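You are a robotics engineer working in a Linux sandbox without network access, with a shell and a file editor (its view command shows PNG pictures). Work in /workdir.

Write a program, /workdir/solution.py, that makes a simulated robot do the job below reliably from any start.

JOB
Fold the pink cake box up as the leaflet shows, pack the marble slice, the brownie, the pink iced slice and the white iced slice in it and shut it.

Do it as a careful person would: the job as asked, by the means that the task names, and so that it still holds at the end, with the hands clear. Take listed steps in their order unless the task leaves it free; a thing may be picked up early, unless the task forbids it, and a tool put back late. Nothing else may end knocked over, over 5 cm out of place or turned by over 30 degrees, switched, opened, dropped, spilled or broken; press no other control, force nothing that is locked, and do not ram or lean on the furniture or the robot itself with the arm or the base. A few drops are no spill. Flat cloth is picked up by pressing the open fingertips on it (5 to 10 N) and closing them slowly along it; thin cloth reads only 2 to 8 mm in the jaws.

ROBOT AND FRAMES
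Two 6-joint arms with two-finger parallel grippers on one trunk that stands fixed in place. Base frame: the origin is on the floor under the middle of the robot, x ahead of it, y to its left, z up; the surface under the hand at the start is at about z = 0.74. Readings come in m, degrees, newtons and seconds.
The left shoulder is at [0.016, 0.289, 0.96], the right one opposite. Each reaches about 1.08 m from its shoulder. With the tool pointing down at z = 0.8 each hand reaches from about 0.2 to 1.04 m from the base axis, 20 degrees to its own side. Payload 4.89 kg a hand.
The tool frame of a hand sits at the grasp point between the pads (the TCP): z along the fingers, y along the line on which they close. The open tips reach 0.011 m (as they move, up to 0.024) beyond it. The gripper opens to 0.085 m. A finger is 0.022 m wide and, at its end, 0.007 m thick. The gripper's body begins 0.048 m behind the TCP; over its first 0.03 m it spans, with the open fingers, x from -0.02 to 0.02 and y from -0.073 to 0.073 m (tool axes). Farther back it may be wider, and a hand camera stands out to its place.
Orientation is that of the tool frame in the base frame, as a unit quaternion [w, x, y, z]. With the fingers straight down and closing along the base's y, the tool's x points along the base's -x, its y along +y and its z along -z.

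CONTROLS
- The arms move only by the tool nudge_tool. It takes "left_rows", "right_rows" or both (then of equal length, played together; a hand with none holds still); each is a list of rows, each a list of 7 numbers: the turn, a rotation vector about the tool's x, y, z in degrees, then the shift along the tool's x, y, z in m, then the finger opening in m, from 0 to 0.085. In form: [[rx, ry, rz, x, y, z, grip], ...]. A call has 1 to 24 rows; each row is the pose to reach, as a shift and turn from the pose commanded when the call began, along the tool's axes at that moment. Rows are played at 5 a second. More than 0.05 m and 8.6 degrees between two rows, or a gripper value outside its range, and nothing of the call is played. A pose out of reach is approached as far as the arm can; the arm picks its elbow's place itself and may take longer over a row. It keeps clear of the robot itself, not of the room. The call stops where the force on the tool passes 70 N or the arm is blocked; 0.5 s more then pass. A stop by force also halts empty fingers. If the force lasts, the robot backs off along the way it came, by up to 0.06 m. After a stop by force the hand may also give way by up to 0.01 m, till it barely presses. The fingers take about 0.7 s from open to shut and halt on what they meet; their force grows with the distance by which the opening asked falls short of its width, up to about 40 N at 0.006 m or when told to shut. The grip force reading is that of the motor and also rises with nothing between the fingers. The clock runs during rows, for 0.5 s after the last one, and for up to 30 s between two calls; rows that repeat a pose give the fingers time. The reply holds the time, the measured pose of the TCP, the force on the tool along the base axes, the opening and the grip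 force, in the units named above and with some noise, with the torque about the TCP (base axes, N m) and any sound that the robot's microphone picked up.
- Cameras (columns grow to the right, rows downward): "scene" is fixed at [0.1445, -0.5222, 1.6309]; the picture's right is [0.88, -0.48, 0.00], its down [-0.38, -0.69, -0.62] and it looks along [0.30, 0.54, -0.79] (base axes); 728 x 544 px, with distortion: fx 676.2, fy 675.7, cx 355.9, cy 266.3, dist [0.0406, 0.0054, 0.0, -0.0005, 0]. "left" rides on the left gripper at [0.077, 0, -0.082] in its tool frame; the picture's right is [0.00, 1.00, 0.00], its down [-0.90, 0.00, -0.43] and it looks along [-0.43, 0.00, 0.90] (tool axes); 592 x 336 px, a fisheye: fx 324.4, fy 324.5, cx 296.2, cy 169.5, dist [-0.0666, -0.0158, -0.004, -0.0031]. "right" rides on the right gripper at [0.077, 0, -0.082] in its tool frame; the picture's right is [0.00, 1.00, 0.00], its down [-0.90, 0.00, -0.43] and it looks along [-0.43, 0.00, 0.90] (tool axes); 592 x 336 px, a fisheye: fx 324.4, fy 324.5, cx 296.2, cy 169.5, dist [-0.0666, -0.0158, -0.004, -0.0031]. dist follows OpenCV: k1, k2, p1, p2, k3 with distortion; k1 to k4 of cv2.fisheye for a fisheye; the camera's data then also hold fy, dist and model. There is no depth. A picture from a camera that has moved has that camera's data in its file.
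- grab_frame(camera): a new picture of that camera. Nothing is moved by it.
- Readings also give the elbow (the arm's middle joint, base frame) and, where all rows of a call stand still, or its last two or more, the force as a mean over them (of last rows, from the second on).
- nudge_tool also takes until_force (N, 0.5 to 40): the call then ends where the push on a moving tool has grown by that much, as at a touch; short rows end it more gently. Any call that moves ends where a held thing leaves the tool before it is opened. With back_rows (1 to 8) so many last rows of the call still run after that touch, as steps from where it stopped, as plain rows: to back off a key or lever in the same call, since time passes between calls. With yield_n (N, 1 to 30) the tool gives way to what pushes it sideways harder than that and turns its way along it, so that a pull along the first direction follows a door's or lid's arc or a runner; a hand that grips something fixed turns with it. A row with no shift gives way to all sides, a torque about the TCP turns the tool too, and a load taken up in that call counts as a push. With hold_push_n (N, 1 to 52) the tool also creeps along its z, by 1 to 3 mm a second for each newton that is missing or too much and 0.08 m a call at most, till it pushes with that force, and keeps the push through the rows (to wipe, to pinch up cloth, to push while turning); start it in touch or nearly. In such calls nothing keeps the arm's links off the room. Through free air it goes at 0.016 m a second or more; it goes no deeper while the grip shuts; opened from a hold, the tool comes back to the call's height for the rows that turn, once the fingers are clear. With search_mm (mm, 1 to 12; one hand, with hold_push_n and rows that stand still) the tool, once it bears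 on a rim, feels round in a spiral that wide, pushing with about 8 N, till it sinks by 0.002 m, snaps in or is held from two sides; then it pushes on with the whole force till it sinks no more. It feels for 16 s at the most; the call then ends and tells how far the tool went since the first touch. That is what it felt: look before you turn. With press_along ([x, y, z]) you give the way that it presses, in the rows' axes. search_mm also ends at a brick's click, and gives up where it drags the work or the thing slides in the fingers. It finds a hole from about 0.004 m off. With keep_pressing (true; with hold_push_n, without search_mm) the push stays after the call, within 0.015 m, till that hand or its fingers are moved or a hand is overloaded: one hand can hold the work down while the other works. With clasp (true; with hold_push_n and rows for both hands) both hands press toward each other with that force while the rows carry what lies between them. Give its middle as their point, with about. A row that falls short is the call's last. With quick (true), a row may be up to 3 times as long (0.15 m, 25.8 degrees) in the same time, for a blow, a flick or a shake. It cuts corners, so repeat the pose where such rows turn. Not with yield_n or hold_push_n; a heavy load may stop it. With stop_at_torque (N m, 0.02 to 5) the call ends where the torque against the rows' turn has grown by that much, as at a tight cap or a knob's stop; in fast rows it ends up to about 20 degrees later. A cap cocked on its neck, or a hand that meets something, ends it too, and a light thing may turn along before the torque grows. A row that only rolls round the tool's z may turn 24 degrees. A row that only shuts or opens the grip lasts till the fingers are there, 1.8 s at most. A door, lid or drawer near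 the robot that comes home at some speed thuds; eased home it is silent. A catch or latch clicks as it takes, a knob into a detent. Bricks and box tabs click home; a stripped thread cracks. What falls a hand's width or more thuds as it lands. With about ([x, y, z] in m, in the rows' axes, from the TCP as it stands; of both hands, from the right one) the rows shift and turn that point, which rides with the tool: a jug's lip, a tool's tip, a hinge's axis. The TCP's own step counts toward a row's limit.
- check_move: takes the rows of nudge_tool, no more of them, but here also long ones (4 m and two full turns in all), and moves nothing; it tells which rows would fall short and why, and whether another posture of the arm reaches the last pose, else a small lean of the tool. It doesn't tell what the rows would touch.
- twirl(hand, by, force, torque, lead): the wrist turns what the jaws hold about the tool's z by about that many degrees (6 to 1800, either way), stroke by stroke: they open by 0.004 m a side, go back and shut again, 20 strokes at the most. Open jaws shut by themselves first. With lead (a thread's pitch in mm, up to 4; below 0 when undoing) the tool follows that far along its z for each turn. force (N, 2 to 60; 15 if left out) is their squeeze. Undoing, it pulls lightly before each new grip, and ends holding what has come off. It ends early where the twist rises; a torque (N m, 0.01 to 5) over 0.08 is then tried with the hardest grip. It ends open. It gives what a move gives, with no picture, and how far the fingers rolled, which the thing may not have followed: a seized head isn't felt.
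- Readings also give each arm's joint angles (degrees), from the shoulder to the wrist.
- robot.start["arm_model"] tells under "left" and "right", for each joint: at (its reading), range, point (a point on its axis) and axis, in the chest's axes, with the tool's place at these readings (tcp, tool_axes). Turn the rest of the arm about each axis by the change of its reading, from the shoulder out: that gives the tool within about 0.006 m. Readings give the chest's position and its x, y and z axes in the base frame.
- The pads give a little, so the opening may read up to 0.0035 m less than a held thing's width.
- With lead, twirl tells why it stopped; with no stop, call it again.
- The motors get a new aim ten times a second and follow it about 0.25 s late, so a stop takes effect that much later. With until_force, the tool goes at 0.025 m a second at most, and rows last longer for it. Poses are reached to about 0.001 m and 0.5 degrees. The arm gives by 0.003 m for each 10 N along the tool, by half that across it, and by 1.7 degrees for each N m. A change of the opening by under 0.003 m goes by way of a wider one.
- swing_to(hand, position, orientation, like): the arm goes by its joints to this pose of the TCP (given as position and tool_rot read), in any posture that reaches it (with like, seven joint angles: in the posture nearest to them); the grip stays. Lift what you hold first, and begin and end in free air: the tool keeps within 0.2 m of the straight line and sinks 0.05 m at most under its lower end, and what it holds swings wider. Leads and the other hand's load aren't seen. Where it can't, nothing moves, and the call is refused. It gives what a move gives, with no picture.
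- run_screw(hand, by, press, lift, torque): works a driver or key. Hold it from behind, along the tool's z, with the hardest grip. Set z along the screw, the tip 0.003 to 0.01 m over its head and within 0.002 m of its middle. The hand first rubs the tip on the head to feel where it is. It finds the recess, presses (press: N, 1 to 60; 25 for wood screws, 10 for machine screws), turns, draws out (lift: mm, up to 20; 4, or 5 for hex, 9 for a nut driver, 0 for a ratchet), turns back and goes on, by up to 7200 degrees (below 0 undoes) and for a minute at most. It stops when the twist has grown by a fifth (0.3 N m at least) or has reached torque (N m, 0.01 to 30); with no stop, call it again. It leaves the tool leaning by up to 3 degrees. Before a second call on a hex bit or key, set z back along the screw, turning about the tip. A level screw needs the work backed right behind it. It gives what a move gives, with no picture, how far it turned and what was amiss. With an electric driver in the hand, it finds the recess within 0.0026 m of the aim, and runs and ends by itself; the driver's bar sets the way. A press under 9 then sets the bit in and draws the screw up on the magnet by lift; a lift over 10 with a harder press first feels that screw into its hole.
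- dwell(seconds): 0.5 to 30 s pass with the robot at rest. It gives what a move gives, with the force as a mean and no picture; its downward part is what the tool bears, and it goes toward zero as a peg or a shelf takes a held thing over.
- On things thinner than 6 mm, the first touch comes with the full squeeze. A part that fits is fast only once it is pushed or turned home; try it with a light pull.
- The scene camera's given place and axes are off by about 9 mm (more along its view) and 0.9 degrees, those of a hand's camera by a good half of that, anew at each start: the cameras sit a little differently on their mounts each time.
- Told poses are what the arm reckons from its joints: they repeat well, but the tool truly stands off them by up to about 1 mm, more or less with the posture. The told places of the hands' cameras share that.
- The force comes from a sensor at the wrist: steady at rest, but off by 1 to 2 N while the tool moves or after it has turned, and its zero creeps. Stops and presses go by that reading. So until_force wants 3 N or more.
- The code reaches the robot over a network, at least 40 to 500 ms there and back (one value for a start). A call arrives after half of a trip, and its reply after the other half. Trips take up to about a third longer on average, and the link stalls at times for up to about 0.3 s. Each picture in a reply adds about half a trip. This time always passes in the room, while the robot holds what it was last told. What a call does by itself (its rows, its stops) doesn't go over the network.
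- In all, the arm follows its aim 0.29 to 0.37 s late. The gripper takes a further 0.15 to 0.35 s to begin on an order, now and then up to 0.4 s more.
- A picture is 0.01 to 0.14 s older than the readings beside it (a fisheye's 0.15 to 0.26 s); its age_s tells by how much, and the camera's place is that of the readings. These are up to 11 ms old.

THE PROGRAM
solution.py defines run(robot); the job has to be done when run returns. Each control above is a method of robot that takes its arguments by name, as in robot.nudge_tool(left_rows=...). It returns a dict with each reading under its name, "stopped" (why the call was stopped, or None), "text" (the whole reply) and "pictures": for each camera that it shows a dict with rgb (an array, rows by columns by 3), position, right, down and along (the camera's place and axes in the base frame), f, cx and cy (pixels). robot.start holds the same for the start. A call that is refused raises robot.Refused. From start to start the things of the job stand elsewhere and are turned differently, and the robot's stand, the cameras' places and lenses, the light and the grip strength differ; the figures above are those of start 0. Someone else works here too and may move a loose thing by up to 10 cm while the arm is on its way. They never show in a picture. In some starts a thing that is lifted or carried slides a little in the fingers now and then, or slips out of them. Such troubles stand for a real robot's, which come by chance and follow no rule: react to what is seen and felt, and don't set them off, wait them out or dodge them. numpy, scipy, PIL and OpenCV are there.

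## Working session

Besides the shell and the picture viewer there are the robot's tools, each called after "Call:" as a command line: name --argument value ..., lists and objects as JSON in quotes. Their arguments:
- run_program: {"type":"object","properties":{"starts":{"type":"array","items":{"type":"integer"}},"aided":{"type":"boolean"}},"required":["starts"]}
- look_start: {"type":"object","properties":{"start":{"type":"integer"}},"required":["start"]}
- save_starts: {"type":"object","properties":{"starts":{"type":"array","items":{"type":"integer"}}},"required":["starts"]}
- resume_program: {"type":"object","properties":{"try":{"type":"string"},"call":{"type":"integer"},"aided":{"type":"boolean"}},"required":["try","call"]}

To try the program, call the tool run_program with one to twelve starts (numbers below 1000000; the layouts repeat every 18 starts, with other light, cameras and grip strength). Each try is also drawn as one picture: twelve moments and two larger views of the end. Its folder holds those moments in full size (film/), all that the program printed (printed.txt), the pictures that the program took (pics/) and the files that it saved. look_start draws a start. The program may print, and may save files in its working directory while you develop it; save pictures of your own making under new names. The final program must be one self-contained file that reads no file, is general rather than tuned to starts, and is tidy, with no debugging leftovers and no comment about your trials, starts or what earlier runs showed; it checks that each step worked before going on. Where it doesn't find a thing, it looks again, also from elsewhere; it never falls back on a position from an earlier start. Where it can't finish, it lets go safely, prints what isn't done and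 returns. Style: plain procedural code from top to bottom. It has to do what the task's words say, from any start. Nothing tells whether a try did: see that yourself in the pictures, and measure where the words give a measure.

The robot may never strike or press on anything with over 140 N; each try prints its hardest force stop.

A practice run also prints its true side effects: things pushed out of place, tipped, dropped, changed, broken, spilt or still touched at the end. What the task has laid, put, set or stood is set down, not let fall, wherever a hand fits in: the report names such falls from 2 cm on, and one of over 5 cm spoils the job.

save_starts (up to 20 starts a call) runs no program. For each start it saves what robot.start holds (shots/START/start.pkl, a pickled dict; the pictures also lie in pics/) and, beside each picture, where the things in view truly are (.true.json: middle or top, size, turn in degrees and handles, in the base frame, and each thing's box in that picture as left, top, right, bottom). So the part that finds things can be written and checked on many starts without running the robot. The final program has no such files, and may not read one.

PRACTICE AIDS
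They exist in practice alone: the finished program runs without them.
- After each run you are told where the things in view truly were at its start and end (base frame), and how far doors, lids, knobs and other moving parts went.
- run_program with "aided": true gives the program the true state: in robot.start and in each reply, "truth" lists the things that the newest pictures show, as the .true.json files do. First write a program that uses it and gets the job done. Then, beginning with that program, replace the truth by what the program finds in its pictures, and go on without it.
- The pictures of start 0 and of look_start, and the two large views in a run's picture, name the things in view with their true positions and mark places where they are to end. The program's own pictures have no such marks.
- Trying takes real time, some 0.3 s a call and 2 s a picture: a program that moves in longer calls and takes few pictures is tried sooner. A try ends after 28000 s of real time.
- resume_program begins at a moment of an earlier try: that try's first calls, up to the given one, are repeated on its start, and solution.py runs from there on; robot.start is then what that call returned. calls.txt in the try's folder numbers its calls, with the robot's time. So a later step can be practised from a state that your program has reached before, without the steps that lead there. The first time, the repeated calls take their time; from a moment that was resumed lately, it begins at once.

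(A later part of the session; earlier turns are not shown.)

View /workdir/w/all_a.png

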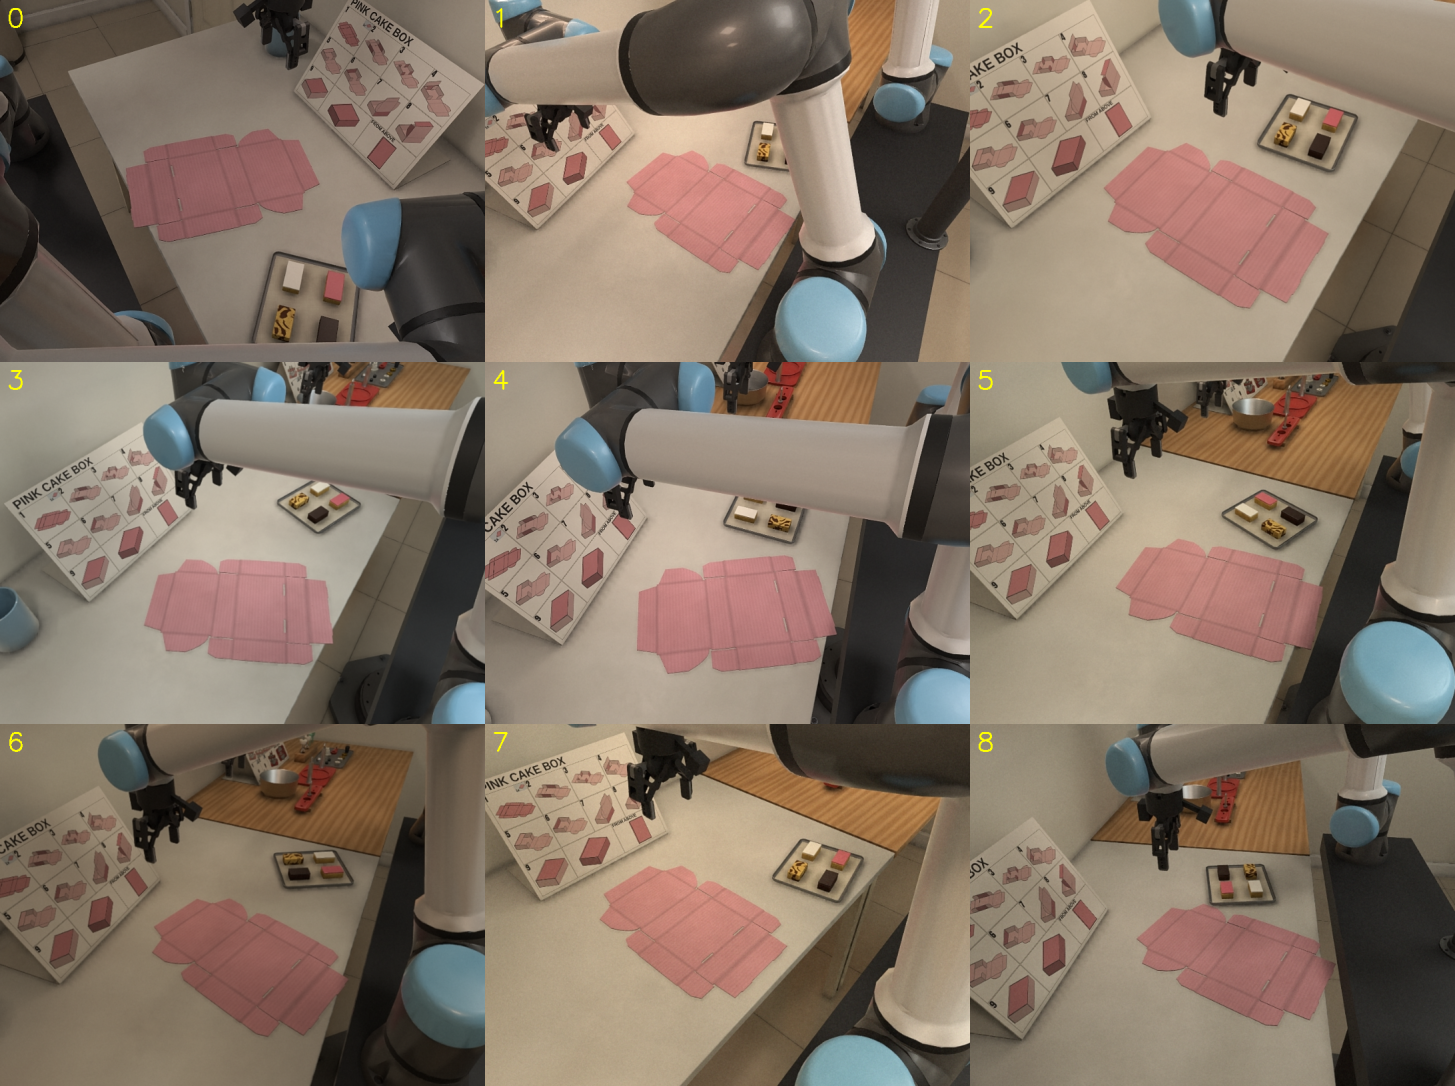

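View /workdir/w/leaf.png

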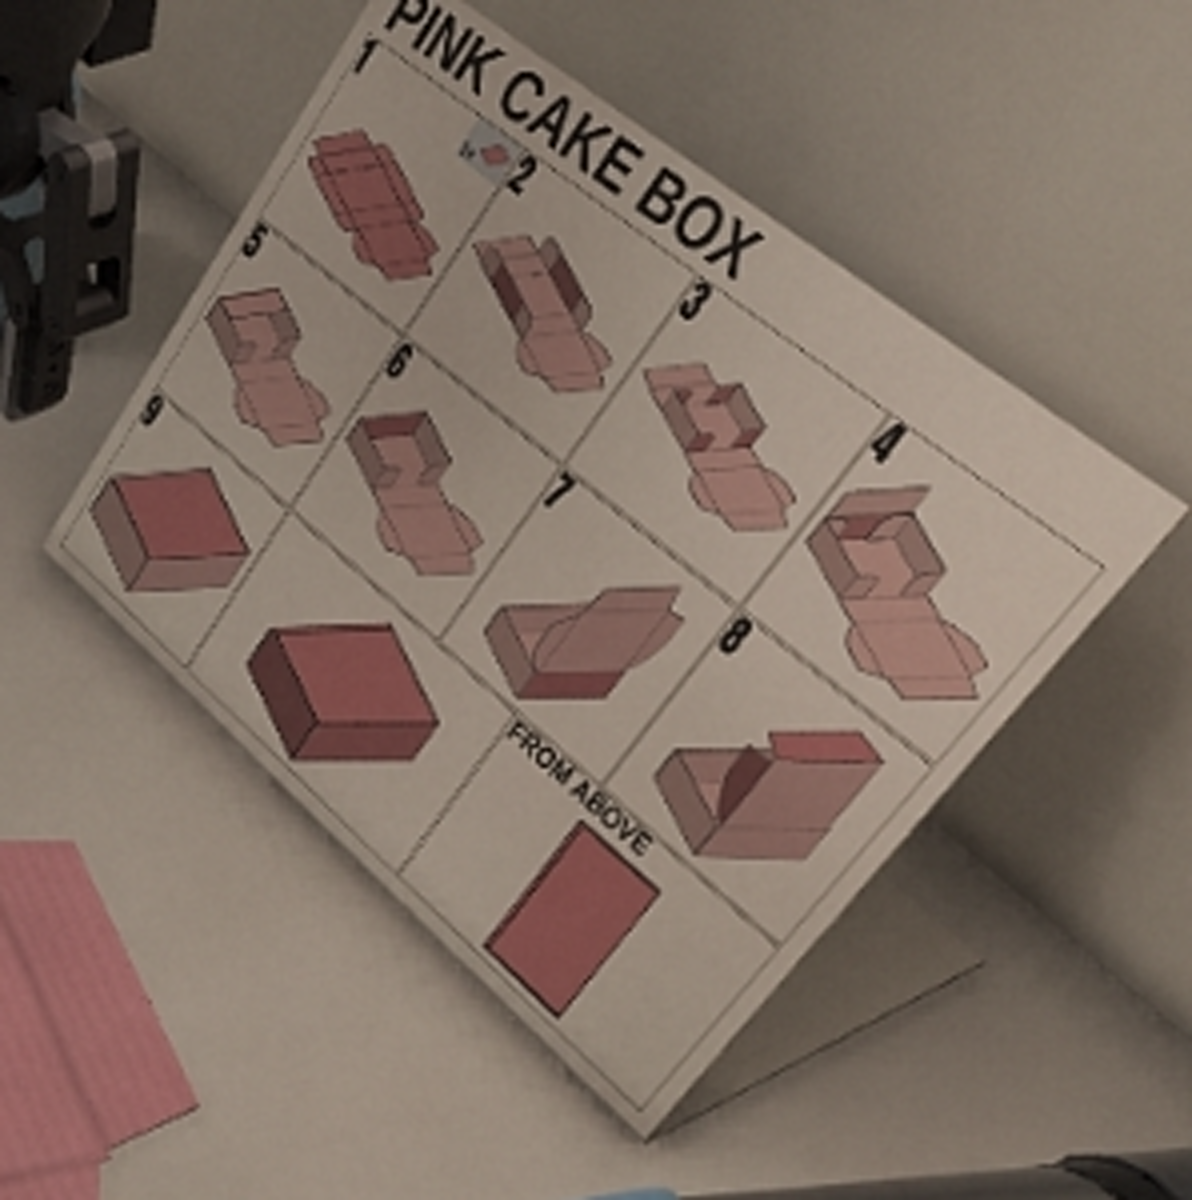

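View /workdir/w/blank.png

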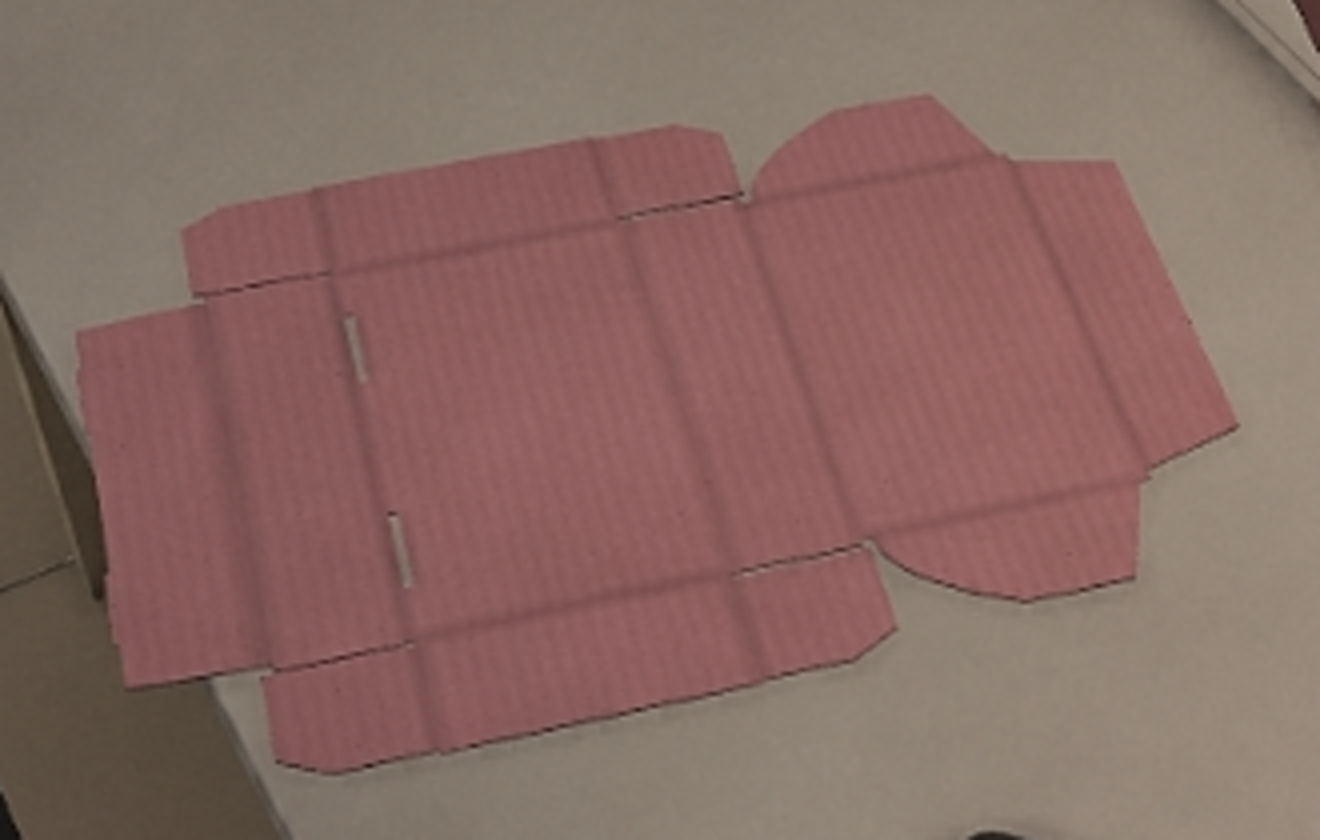

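View /workdir/w/all_b.png

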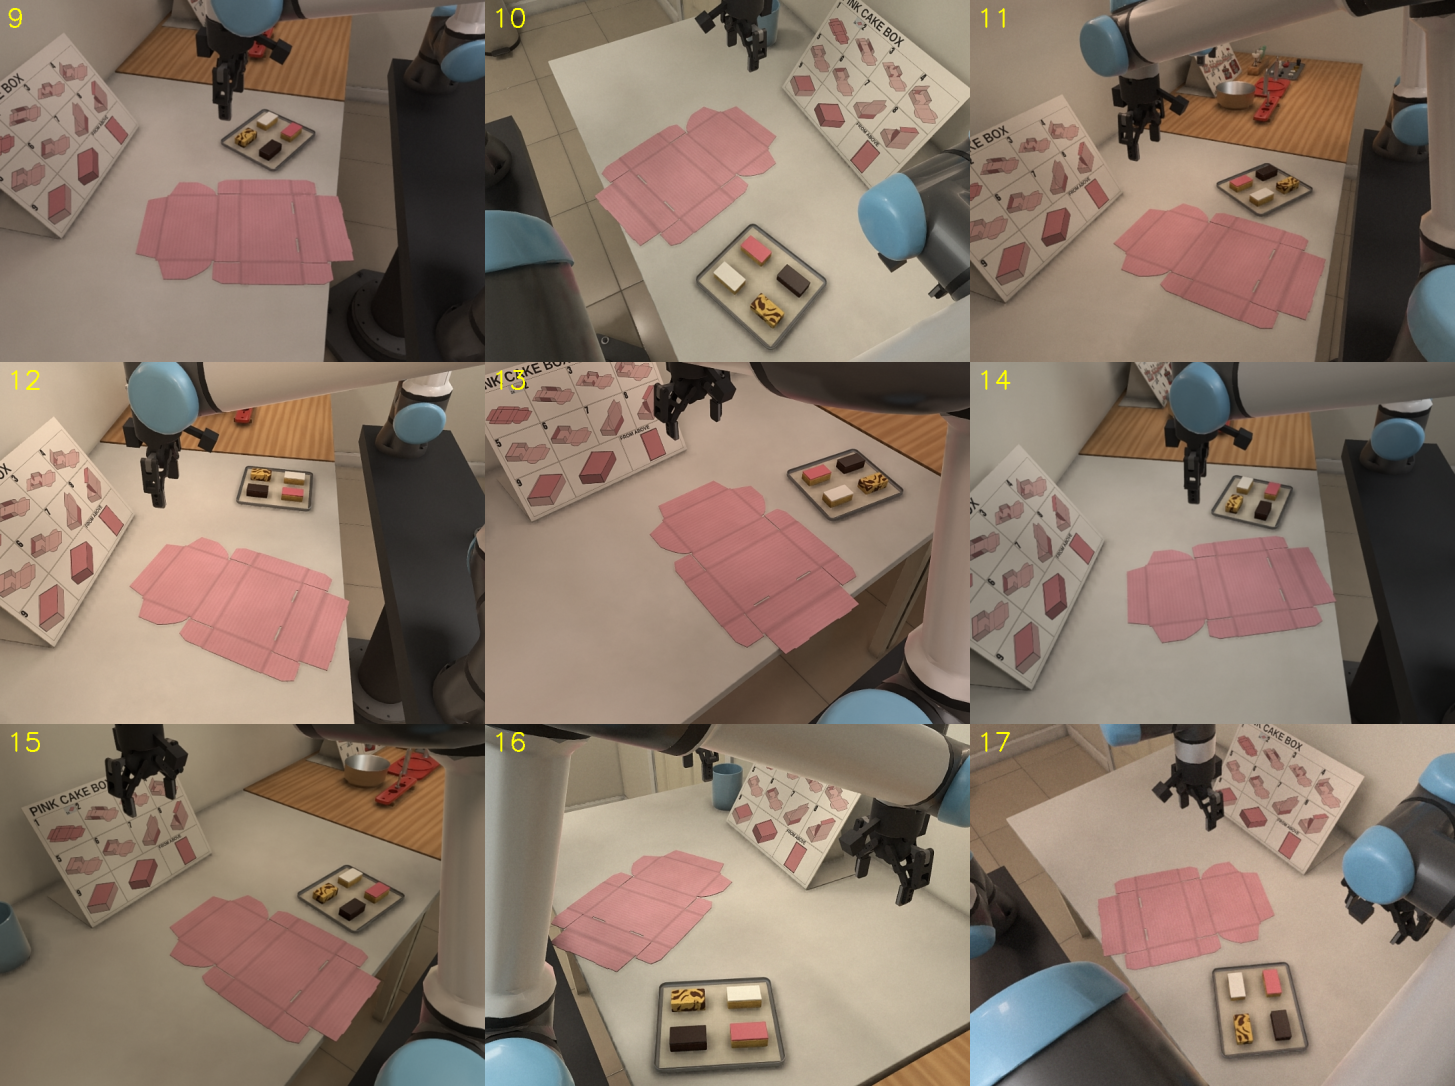

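```bash
cd /workdir; python3 -c "
import json,numpy as np
allp={}
for s in range(18):
    th={}
    for c in ['scene','left','right']:
        for t in json.load(open(f'shots/{s}/pics/000_{c}.true.json'))['things']: th[t['name']]=t
    b=th['pink cake box']
    c=np.array(b['centre'][:2])
    a=np.radians(b['yaw']+90)
    u=np.array([np.cos(a),np.sin(a)]); v=np.array([-u[1],u[0]])
    for n,t in th.items():
        if 'pivot' in t:
            f=lambda p:[(np.array(p[:2])-c)@u,(np.array(p[:2])-c)@v]
            allp.setdefault(n,[]).append(f(t['centre'])+f(t['pivot'])+(f(t['handles'][0]) if 'handles' in t else [0,0])+[np.array(t['axis'][:2])@u,np.array(t['axis'][:2])@v]+t['shut_open'])
        elif n not in allp and s<18: allp[n]=None
for n,v in allp.items():
    if v: print(n,len(v),np.round(np.mean(v,0),4))
    else: print(n)
"
```

```text
pink cake box
marble slice
pink cake box inside
brownie
pink iced slice
white iced slice
pink cake box lid 18 [ 1.779e-01 -2.000e-04  1.167e-01 -1.000e-04  0.000e+00  0.000e+00
 -4.000e-04 -9.998e-01  9.000e+01  0.000e+00]
cake finger tray
pink cake box lid flap 15 [ 2.609e-01 -5.000e-04  2.387e-01 -4.000e-04  2.757e-01 -4.000e-04
 -7.000e-04 -1.000e+00  9.000e+01  0.000e+00]
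pink cake box left lid wing 17 [1.812e-01 1.120e-01 1.782e-01 9.230e-02 1.941e-01 1.292e-01 9.998e-01
 1.000e-04 9.000e+01 0.000e+00]
pink cake box back wall 18 [ 9.090e-02 -0.000e+00  6.490e-02 -0.000e+00  0.000e+00  0.000e+00
 -4.000e-04 -9.998e-01  9.000e+01  0.000e+00]
pink cake box right lid wing 17 [ 1.810e-01 -1.125e-01  1.781e-01 -9.280e-02  1.937e-01 -1.297e-01
 -9.998e-01  9.000e-04  9.000e+01  0.000e+00]
pink cake box left back ear 18 [ 9.020e-02  1.217e-01  6.240e-02  1.225e-01  1.115e-01  1.110e-01
 -4.000e-04 -9.998e-01  9.000e+01  0.000e+00]
pink cake box right back ear 18 [ 8.970e-02 -1.218e-01  6.230e-02 -1.225e-01  1.112e-01 -1.177e-01
 -4.000e-04 -9.998e-01  9.000e+01  0.000e+00]
pink cake box left side 13 [ 5.0000e-04  1.2210e-01  2.0000e-04  9.5800e-02  0.0000e+00  0.0000e+00
  1.0001e+00 -3.0000e-04  9.0000e+01  0.0000e+00]
box leaflet
blue stoneware crock
pink cake box right side 14 [-2.000e-04 -1.221e-01  0.000e+00 -9.610e-02  0.000e+00  0.000e+00
 -1.000e+00  7.000e-04  9.000e+01  0.000e+00]
pink cake box front wall 5 [-9.070e-02  2.000e-04 -6.440e-02  1.000e-04  0.000e+00  0.000e+00
  1.100e-03  9.998e-01  9.000e+01  0.000e+00]
pink cake box right front ear 1 [-9.20e-02 -1.21e-01 -6.30e-02 -1.22e-01 -1.15e-01 -1.16e-01  1.00e-02
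  1.00e+00  9.00e+01  0.00e+00]
pink cake box wall top 2 [-1.190e-01  5.000e-04 -1.165e-01  5.000e-04  0.000e+00  0.000e+00
  1.300e-03  1.000e+00  9.000e+01  0.000e+00]
pink cake box left front ear 1 [-9.210e-02  1.214e-01 -6.220e-02  1.229e-01 -1.140e-01  1.110e-01
 -7.500e-03  1.000e+00  9.000e+01  0.000e+00]
```

```bash
mkdir -p /workdir/dev && cd /workdir/dev && cat > lib0.py <<'EOF'
import numpy as np, cv2, pickle
from scipy.spatial.transform import Rotation as Rot

S = {}
def quat_to_mat(q):
    return Rot.from_quat([q[1], q[2], q[3], q[0]]).as_matrix()
def mat_to_quat(R):
    x, y, z, w = Rot.from_matrix(R).as_quat()
    return [float(w), float(x), float(y), float(z)]
def measured(hand, r=None):
    r = r or S['last']
    return np.array(r[hand + '_position'], float), quat_to_mat(r[hand + '_tool_rot'])
def init(robot):
    S['robot'] = robot; S['last'] = robot.start
    S['cmd'] = {h: measured(h) + (min(0.085, max(0,robot.start[h + '_gripper_width'])),) for h in ('left', 'right')}
def interp(a, b, step=0.045, turn=8.0, n=None):
    rv = Rot.from_matrix(a[1].T @ b[1]).as_rotvec()
    if n is None:
        n = max(1, int(np.ceil(max(np.linalg.norm(b[0] - a[0]) / step, np.degrees(np.linalg.norm(rv)) / turn))))
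    return [(a[0] + (b[0] - a[0]) * k / n, a[1] @ Rot.from_rotvec(rv * k / n).as_matrix(), b[2]) for k in range(1, n + 1)]
def rows_of(start, poses):
    return [[float(x) for x in list(np.degrees(Rot.from_matrix(start[1].T @ R).as_rotvec())) + list(start[1].T @ (p - start[0])) + [g]] for p, R, g in poses]
def play(paths, **opt):
    n = max(len(p) for p in paths.values())
    paths = {h: p + [p[-1]] * (n - len(p)) for h, p in paths.items()}
    for i in range(0, n, 24):
        r = S['robot'].nudge_tool(**{h + '_rows': rows_of(S['cmd'][h], p[i:i + 24]) for h, p in paths.items()}, **opt)
        S['last'] = r
        for h, p in paths.items():
            S['cmd'][h] = p[i:i + 24][-1]
        if r['stopped']:
            for h in paths:
                S['cmd'][h] = measured(h) + (S['cmd'][h][2],)
            break
    return r
def go(hand, p=None, R=None, g=None, step=0.045, turn=8.0, **opt):
    c = S['cmd'][hand]
    t = (c[0] if p is None else np.array(p, float), c[1] if R is None else R, c[2] if g is None else g)
    return play({hand: interp(c, t, step, turn)}, **opt)
def Rz(d): return Rot.from_euler('z', d, degrees=True).as_matrix()
def Ry(d): return Rot.from_euler('y', d, degrees=True).as_matrix()
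def Rx(d): return Rot.from_euler('x', d, degrees=True).as_matrix()
DOWN = np.diag([-1., 1, -1])
def save(name, obj):
    pickle.dump(obj, open(name + '.pkl', 'wb'))
EOF
cat > e1.py <<'EOF'
def run(robot):
    init(robot)
    pics=[]
    def shot(c):
        r=robot.grab_frame(camera=c); pics.append(r['pictures'][c]); return r
    # leaflet
    R=Ry(-25)@DOWN
    r=go('left',[0.74,0.09,0.95],R); print(r['text']); print(r.keys(), r['pictures'].keys())
    print(shot('left')['text'])
    for y in (0.19,-0.01):
        r=go('left',[0.79,y,0.94],R); shot('left')
    R=Rz(-14)@Ry(25.4)@DOWN
    c=np.array([0.409,0.124,0.741]); u=Rz(-14)[:,0]
    for du,h in ((0.2,0.25),(0.05,0.3),(-0.1,0.25),(-0.1,0.16)):
        cam=c+u*du+[0,0,h]
        r=go('left',cam-R@np.array([0.077,0,-0.082]),R); print(r['stopped'],r['left_position']); shot('left')
    r=shot('scene')
    print(r.get('truth'))
    save('pics',pics)
EOF
cat lib0.py e1.py > ../solution.py
```

```text
(no output)
```

Call:
run_program --starts '[0]' --aided true

```text
start 0: the program ran to its end; ended at 18 s after 15 calls; force stops 0; side effects: none; picture: runs/002_start0/film.png
truly, at the start (base frame, m): pink cake box middle [0.409, 0.124, 0.741], turned -104.0 degrees; marble slice middle [0.393, -0.274, 0.755], turned -45.0 degrees; pink cake box inside top [0.41, 0.124, 0.742], turned -104.0 degrees; brownie middle [0.453, -0.333, 0.755], turned -45.0 degrees; pink iced slice middle [0.523, -0.262, 0.755], turned -45.0 degrees; white iced slice middle [0.463, -0.203, 0.755], turned -45.0 degrees; pink cake box lid middle [0.581, 0.08, 0.741], turned to -0.0 degrees (shut 90.0, open 0.0); cake finger tray middle [0.458, -0.268, 0.745], turned -45.0 degrees; pink cake box lid flap middle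 [0.662, 0.059, 0.741], turned to -0.0 degrees (shut 90.0, open 0.0); pink cake box left lid wing middle [0.612, 0.188, 0.741], turned to 0.0 degrees (shut 90.0, open 0.0); pink cake box back wall middle [0.497, 0.102, 0.741], turned to -0.0 degrees (shut 90.0, open 0.0); pink cake box right lid wing middle [0.556, -0.029, 0.741], turned to 0.0 degrees (shut 90.0, open 0.0); pink cake box left back ear middle [0.527, 0.22, 0.741], turned to 0.0 degrees (shut 90.0, open 0.0); pink cake box right back ear middle [0.466, -0.016, 0.741], turned to 0.0 degrees (shut 90.0, open 0.0); pink cake box left side middle [0.44, 0.243, 0.741], turned to -0.0 degrees (shut 90.0, open 0.0); box leaflet middle [0.9, 0.09, 0.873], turned -88.0 degrees
truly, at the end (base frame, m): pink cake box middle [0.409, 0.124, 0.741], turned -104.0 degrees; marble slice middle [0.393, -0.274, 0.755], turned -45.0 degrees; pink cake box inside top [0.41, 0.124, 0.742], turned -104.0 degrees; brownie middle [0.453, -0.333, 0.755], turned -45.0 degrees; pink iced slice middle [0.523, -0.262, 0.755], turned -45.0 degrees; white iced slice middle [0.463, -0.203, 0.755], turned -45.0 degrees; pink cake box front wall middle [0.321, 0.147, 0.741], turned to -0.0 degrees (shut 90.0, open 0.0); pink cake box wall top middle [0.294, 0.154, 0.741], turned to -0.0 degrees (shut 90.0, open 0.0); pink cake box inner wall middle [0.267, 0.161, 0.741], turned to -0.0 degrees (shut 90.0, open 0.0); pink cake box right front ear middle [0.29, 0.029, 0.741], turned to -0.0 degrees (shut 90.0, open 0.0); pink cake box left front ear middle [0.351, 0.265, 0.741], turned to -0.0 degrees (shut 90.0, open 0.0); pink cake box right side middle [0.379, 0.006, 0.741], turned to 0.0 degrees (shut 90.0, open 0.0); pink cake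 box left side middle [0.44, 0.243, 0.741], turned to -0.0 degrees (shut 90.0, open 0.0); pink cake box back wall middle [0.497, 0.102, 0.741], turned to -0.0 degrees (shut 90.0, open 0.0); pink cake box right back ear middle [0.466, -0.016, 0.741], turned to 0.0 degrees (shut 90.0, open 0.0); pink cake box left back ear middle [0.527, 0.22, 0.741], turned to 0.0 degrees (shut 90.0, open 0.0)
truly, parts that move: pink cake box lid turns from 90 (shut) to 0 (open) degrees: -0 at the start, -0 to -0 on the way, -0 at the end; pink cake box lid flap turns from 90 (shut) to 0 (open) degrees: -0 at the start, -0 to -0 on the way, -0 at the end; pink cake box left lid wing turns from 90 (shut) to 0 (open) degrees: 0 at the start, 0 to 0 on the way, 0 at the end; pink cake box back wall turns from 90 (shut) to 0 (open) degrees: -0 at the start, -0 to -0 on the way, -0 at the end; pink cake box right lid wing turns from 90 (shut) to 0 (open) degrees: 0 at the start, 0 to 0 on the way, 0 at the end; pink cake box left back ear turns from 90 (shut) to 0 (open) degrees: 0 at the start, 0 to 0 on the way, 0 at the end; pink cake box right back ear turns from 90 (shut) to 0 (open) degrees: 0 at the start, 0 to 0 on the way, 0 at the end; pink cake box left side turns from 90 (shut) to 0 (open) degrees: -0 at the start, -0 to -0 on the way, -0 at the end
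{'name': 'brownie', 'centre': [0.453, -0.333, 0.755], 'size': [0.034, 0.06, 0.023], 'yaw': -45.0, 'tilt': 0, 'foot_top_z': [0.744, 0.767]}, {'name': 'pink iced slice', 'centre': [0.523, -0.262, 0.755], 'size': [0.034, 0.06, 0.023], 'yaw': -45.0, 'tilt': 0, 'foot_top_z': [0.744, 0.767]}, {'name': 'white iced slice', 'centre': [0.463, -0.203, 0.755], 'size': [0.034, 0.06, 0.023], 'yaw': -45.0, 'tilt': 0, 'foot_top_z': [0.744, 0.767]}, {'name': 'pink cake box front wall', 'centre': [0.321, 0.147, 0.741], 'moves': 'turns', 'axis': [0.25, 0.97, 0.0], 'pivot': [0.347, 0.141, 0.741], 'now': -0.0, 'shut_open': [90.0, 0.0]}, {'name': 'pink cake box wall top', 'centre': [0.294, 0.154, 0.741], 'moves': 'turns', 'axis': [0.25, 0.97, 0.0], 'pivot': [0.296, 0.154, 0.741], 'now': -0.0, 'shut_open': [90.0, 0.0]}, {'name': 'pink cake box inner wall', 'centre': [0.267, 0.161, 0.741], 'handles': [[0.25, 0.166, 0.741]], 'moves': 'turns', 'axis': [0.25, 0.97, 0.0], 'pivot': [0.292, 0.155, 0.741], 'now': -0.0, 'shut_open': [90.0, 0.0]}, {'name': 'pink cake box right front ear', 'centre': [0.29, 0.029, 0.741], 'handles': [[0.269, 0.039, 0.741]], 'moves': 'turns', 'axis': [0.25, 0.97, 0.0], 'pivot': [0.318, 0.021, 0.741], 'now': -0.0, 'shut_open': [90.0, 0.0]}, {'name': 'pink cake box left front ear', 'centre': [0.351, 0.265, 0.741], 'handles': [[0.326, 0.261, 0.741]], 'moves': 'turns', 'axis': [0.25, 0.97, 0.0], 'pivot': [0.379, 0.259, 0.741], 'now': -0.0, 'shut_open': [90.0, 0.0]}, {'name': 'pink cake box right side', 'centre': [0.379, 0.006, 0.741], 'moves': 'turns', 'axis': [-0.97, 0.25, 0.0], 'pivot': [0.385, 0.032, 0.741], 'now': 0.0, 'shut_open': [90.0, 0.0]}, {'name': 'pink cake box left side', 'centre': [0.44, 0.243, 0.741], 'moves': 'turns', 'axis': [0.97, -0.25, 0.0], 'pivot': [0.433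, 0.217, 0.741], 'now': -0.0, 'shut_open': [90.0, 0.0]}, {'name': 'pink cake box back wall', 'centre': [0.497, 0.102, 0.741], 'moves': 'turns', 'axis': [-0.25, -0.97, 0.0], 'pivot': [0.472, 0.108, 0.741], 'now': -0.0, 'shut_open': [90.0, 0.0]}, {'name': 'pink cake box right back ear', 'centre': [0.466, -0.016, 0.741], 'handles': [[0.487, -0.017, 0.741]], 'moves': 'turns', 'axis': [-0.25, -0.97, 0.0], 'pivot': [0.439, -0.01, 0.741], 'now': 0.0, 'shut_open': [90.0, 0.0]}, {'name': 'pink cake box left back ear', 'centre': [0.527, 0.22, 0.741], 'handles': [[0.545, 0.204, 0.741]], 'moves': 'turns', 'axis': [-0.25, -0.97, 0.0], 'pivot': [0.5, 0.228, 0.741], 'now': 0.0, 'shut_open': [90.0, 0.0]}]
```

```bash
cd /workdir; ls runs/002_start0 runs/002_start0/*/; cat runs/002_start0/calls.txt; head -c 2500 runs/002_start0/printed.txt
```

```text
runs/002_start0:
calls.txt
film
film.png
pics
pics.pkl
printed.txt
solution.py

runs/002_start0/film/:
00_0s.png
01_0s.png
02_7s.png
03_7s.png
04_7s.png
05_12s.png
06_12s.png
07_17s.png
08_17s.png
09_17s.png
10_18s.png
11_18s.png

runs/002_start0/pics/:
000_left.json
000_left.png
000_right.json
000_right.png
000_scene.json
000_scene.png
002_left.json
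002_left.png
004_left.json
004_left.png
007_left.json
007_left.png
009_left.json
009_left.png
012_left.json
012_left.png
014_left.json
014_left.png
016_left.json
016_left.png
017_scene.json
017_scene.png
1 1.9 s nudge_tool
2 2.3 s grab_frame
3 4.1 s nudge_tool
4 4.5 s grab_frame
5 6.7 s nudge_tool
6 7.1 s grab_frame
7 9.6 s nudge_tool
8 10.0 s grab_frame
9 11.9 s nudge_tool
10 12.3 s grab_frame
11 14.3 s nudge_tool
12 14.8 s grab_frame
13 16.4 s nudge_tool
14 16.7 s grab_frame
15 17.3 s grab_frame
clock: 1.9
left_position: [0.7395, 0.0896, 0.9504]
left_tool_rot: [0.214, 0.0, 0.977, 0.0]
left_ft_force: [0.9, -0.6, -1.6]
left_torque: [0.02, 0.04, 0.07]
left_gripper_width: 0.0851
left_grip_force: 0.1
left_joint angles: [18.1, 31.2, 0.0, 88.4, 143.2, 97.5, 16.6]
left_elbow: [0.267, 0.3451, 1.3229]
right_position: [0.4775, -0.4477, 1.0303]
right_tool_rot: [0.0, -0.001, 1.0, 0.0]
right_ft_force: [-0.2, -0.9, 0.5]
right_torque: [0.12, -0.02, 0.0]
right_gripper_width: 0.0851
right_grip_force: 0.1
right_joint angles: [-22.5, -11.0, 0.0, 116.5, 105.6, 90.0, -22.5]
right_elbow: [-0.0119, -0.3832, 1.3769]
left joints allow a turn about the tool's z of: [190.0, -150.0]
chest position: [-0.0, -0.0, 0.96]
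chest axes: [[1.0, 0.0, 0.0002], [0.0, 1.0, 0.0001], [-0.0002, -0.0001, 1.0]]
dict_keys(['stopped', 'text', 'clock', 'left_position', 'left_tool_rot', 'left_ft_force', 'left_torque', 'left_gripper_width', 'left_grip_force', 'left_joint angles', 'left_elbow', 'right_position', 'right_tool_rot', 'right_ft_force', 'right_torque', 'right_gripper_width', 'right_grip_force', 'right_joint angles', 'right_elbow', "left joints allow a turn about the tool's z of", 'chest position', 'chest axes', 'truth', 'pictures']) dict_keys([])
taken
None [0.6367, 0.0667, 0.8837]
None [0.4901, 0.1028, 0.9338]
None [0.3449, 0.1389, 0.8837]
None [0.3443, 0.139, 0.7951]
[{'name': 'pink cake box', 'centre': [0.409, 0.124, 0.741], 'size': [0.192, 0.129, 0.002], 'yaw': -104.0, 'tilt': 0, 'foot_top_z': [0.74, 0.742]}, {'name': 'marble slice', 'centre': [0.393, -0.274, 0.755], 'size': [0.034, 0.06, 0.023], 'yaw': -45.0, 'tilt': 0, 'foot_top_z': [0.744, 0.767]}, {'name': 'pink cake box inside', 'top': [0.41, 0.124, 0.742], 'size': [0.166, 0.096], 'yaw': -104.0}, {'name': 'brownie', 'centre': [0.453, -0.333, 0.755], 'size': [0.034, 0.06, 0.023], 'yaw': -45.0, 'tilt': 0, 'foot_top_z': [0.744, 0.767]}, {'name': 'pink iced slice', 'centre': [0.523, -0.262, 0.755], 'size': [0.034, 0.06, 0.023], 'yaw': -45.0, 'tilt': 0, 'foot_top_z': [0.744, 0.767]}, {'name': 'white iced slice', 'centre': [0.463, -0.203, 0.755], 'size': [0.034, 0.06, 0.023], 'yaw': -45.0, 'tilt': 0, 'foot_top_z': [0.744, 0.767]}, {'name': 'pink cake box front wall', 'centre': [0.321, 0.147, 0.741], 'moves': 'turns', 'axis': [0.25, 0.97, 0.0], 'pivot': [0.347, 0.141, 0.741], 'now': -0.0, 'shut_open': [90.0, 0.0]}, {'name': 'pink cake box wall top', 'centre': [0.294, 0.154, 0.741], 'moves': 'turns', 'axis': [0.25, 0.97, 0.0], 'pivot': [
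```

View /workdir/runs/002_start0/film.png

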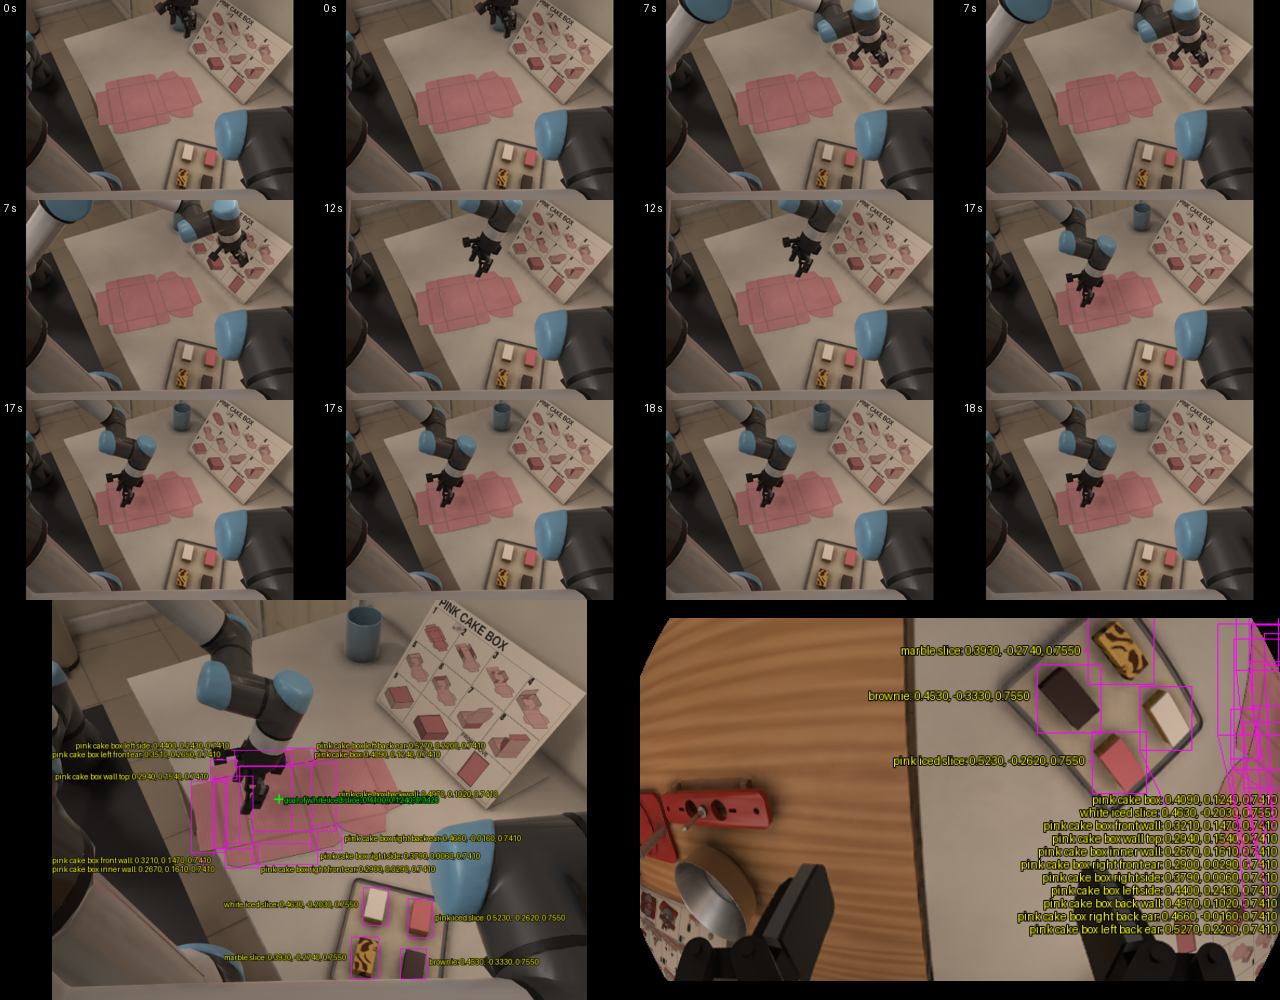

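```bash
cd /workdir; python3 -c "
import cv2,numpy as np
P='runs/002_start0/pics/'
ims=[cv2.imread(P+f'{n:03d}_left.png')[::-1,::-1] for n in (2,4,7)]
cv2.imwrite('w/a.png',np.vstack([cv2.resize(i,None,fx=2,fy=2,interpolation=cv2.INTER_CUBIC) for i in ims]))
ims=[cv2.imread(P+f'{n:03d}_left.png')[::-1,::-1] for n in (9,12,14,16)]
M=np.vstack([np.hstack(ims[:2]),np.hstack(ims[2:])])
cv2.imwrite('w/b.png',cv2.resize(M,None,fx=1.5,fy=1.5,interpolation=cv2.INTER_CUBIC))
"
```

```text
(no output)
```

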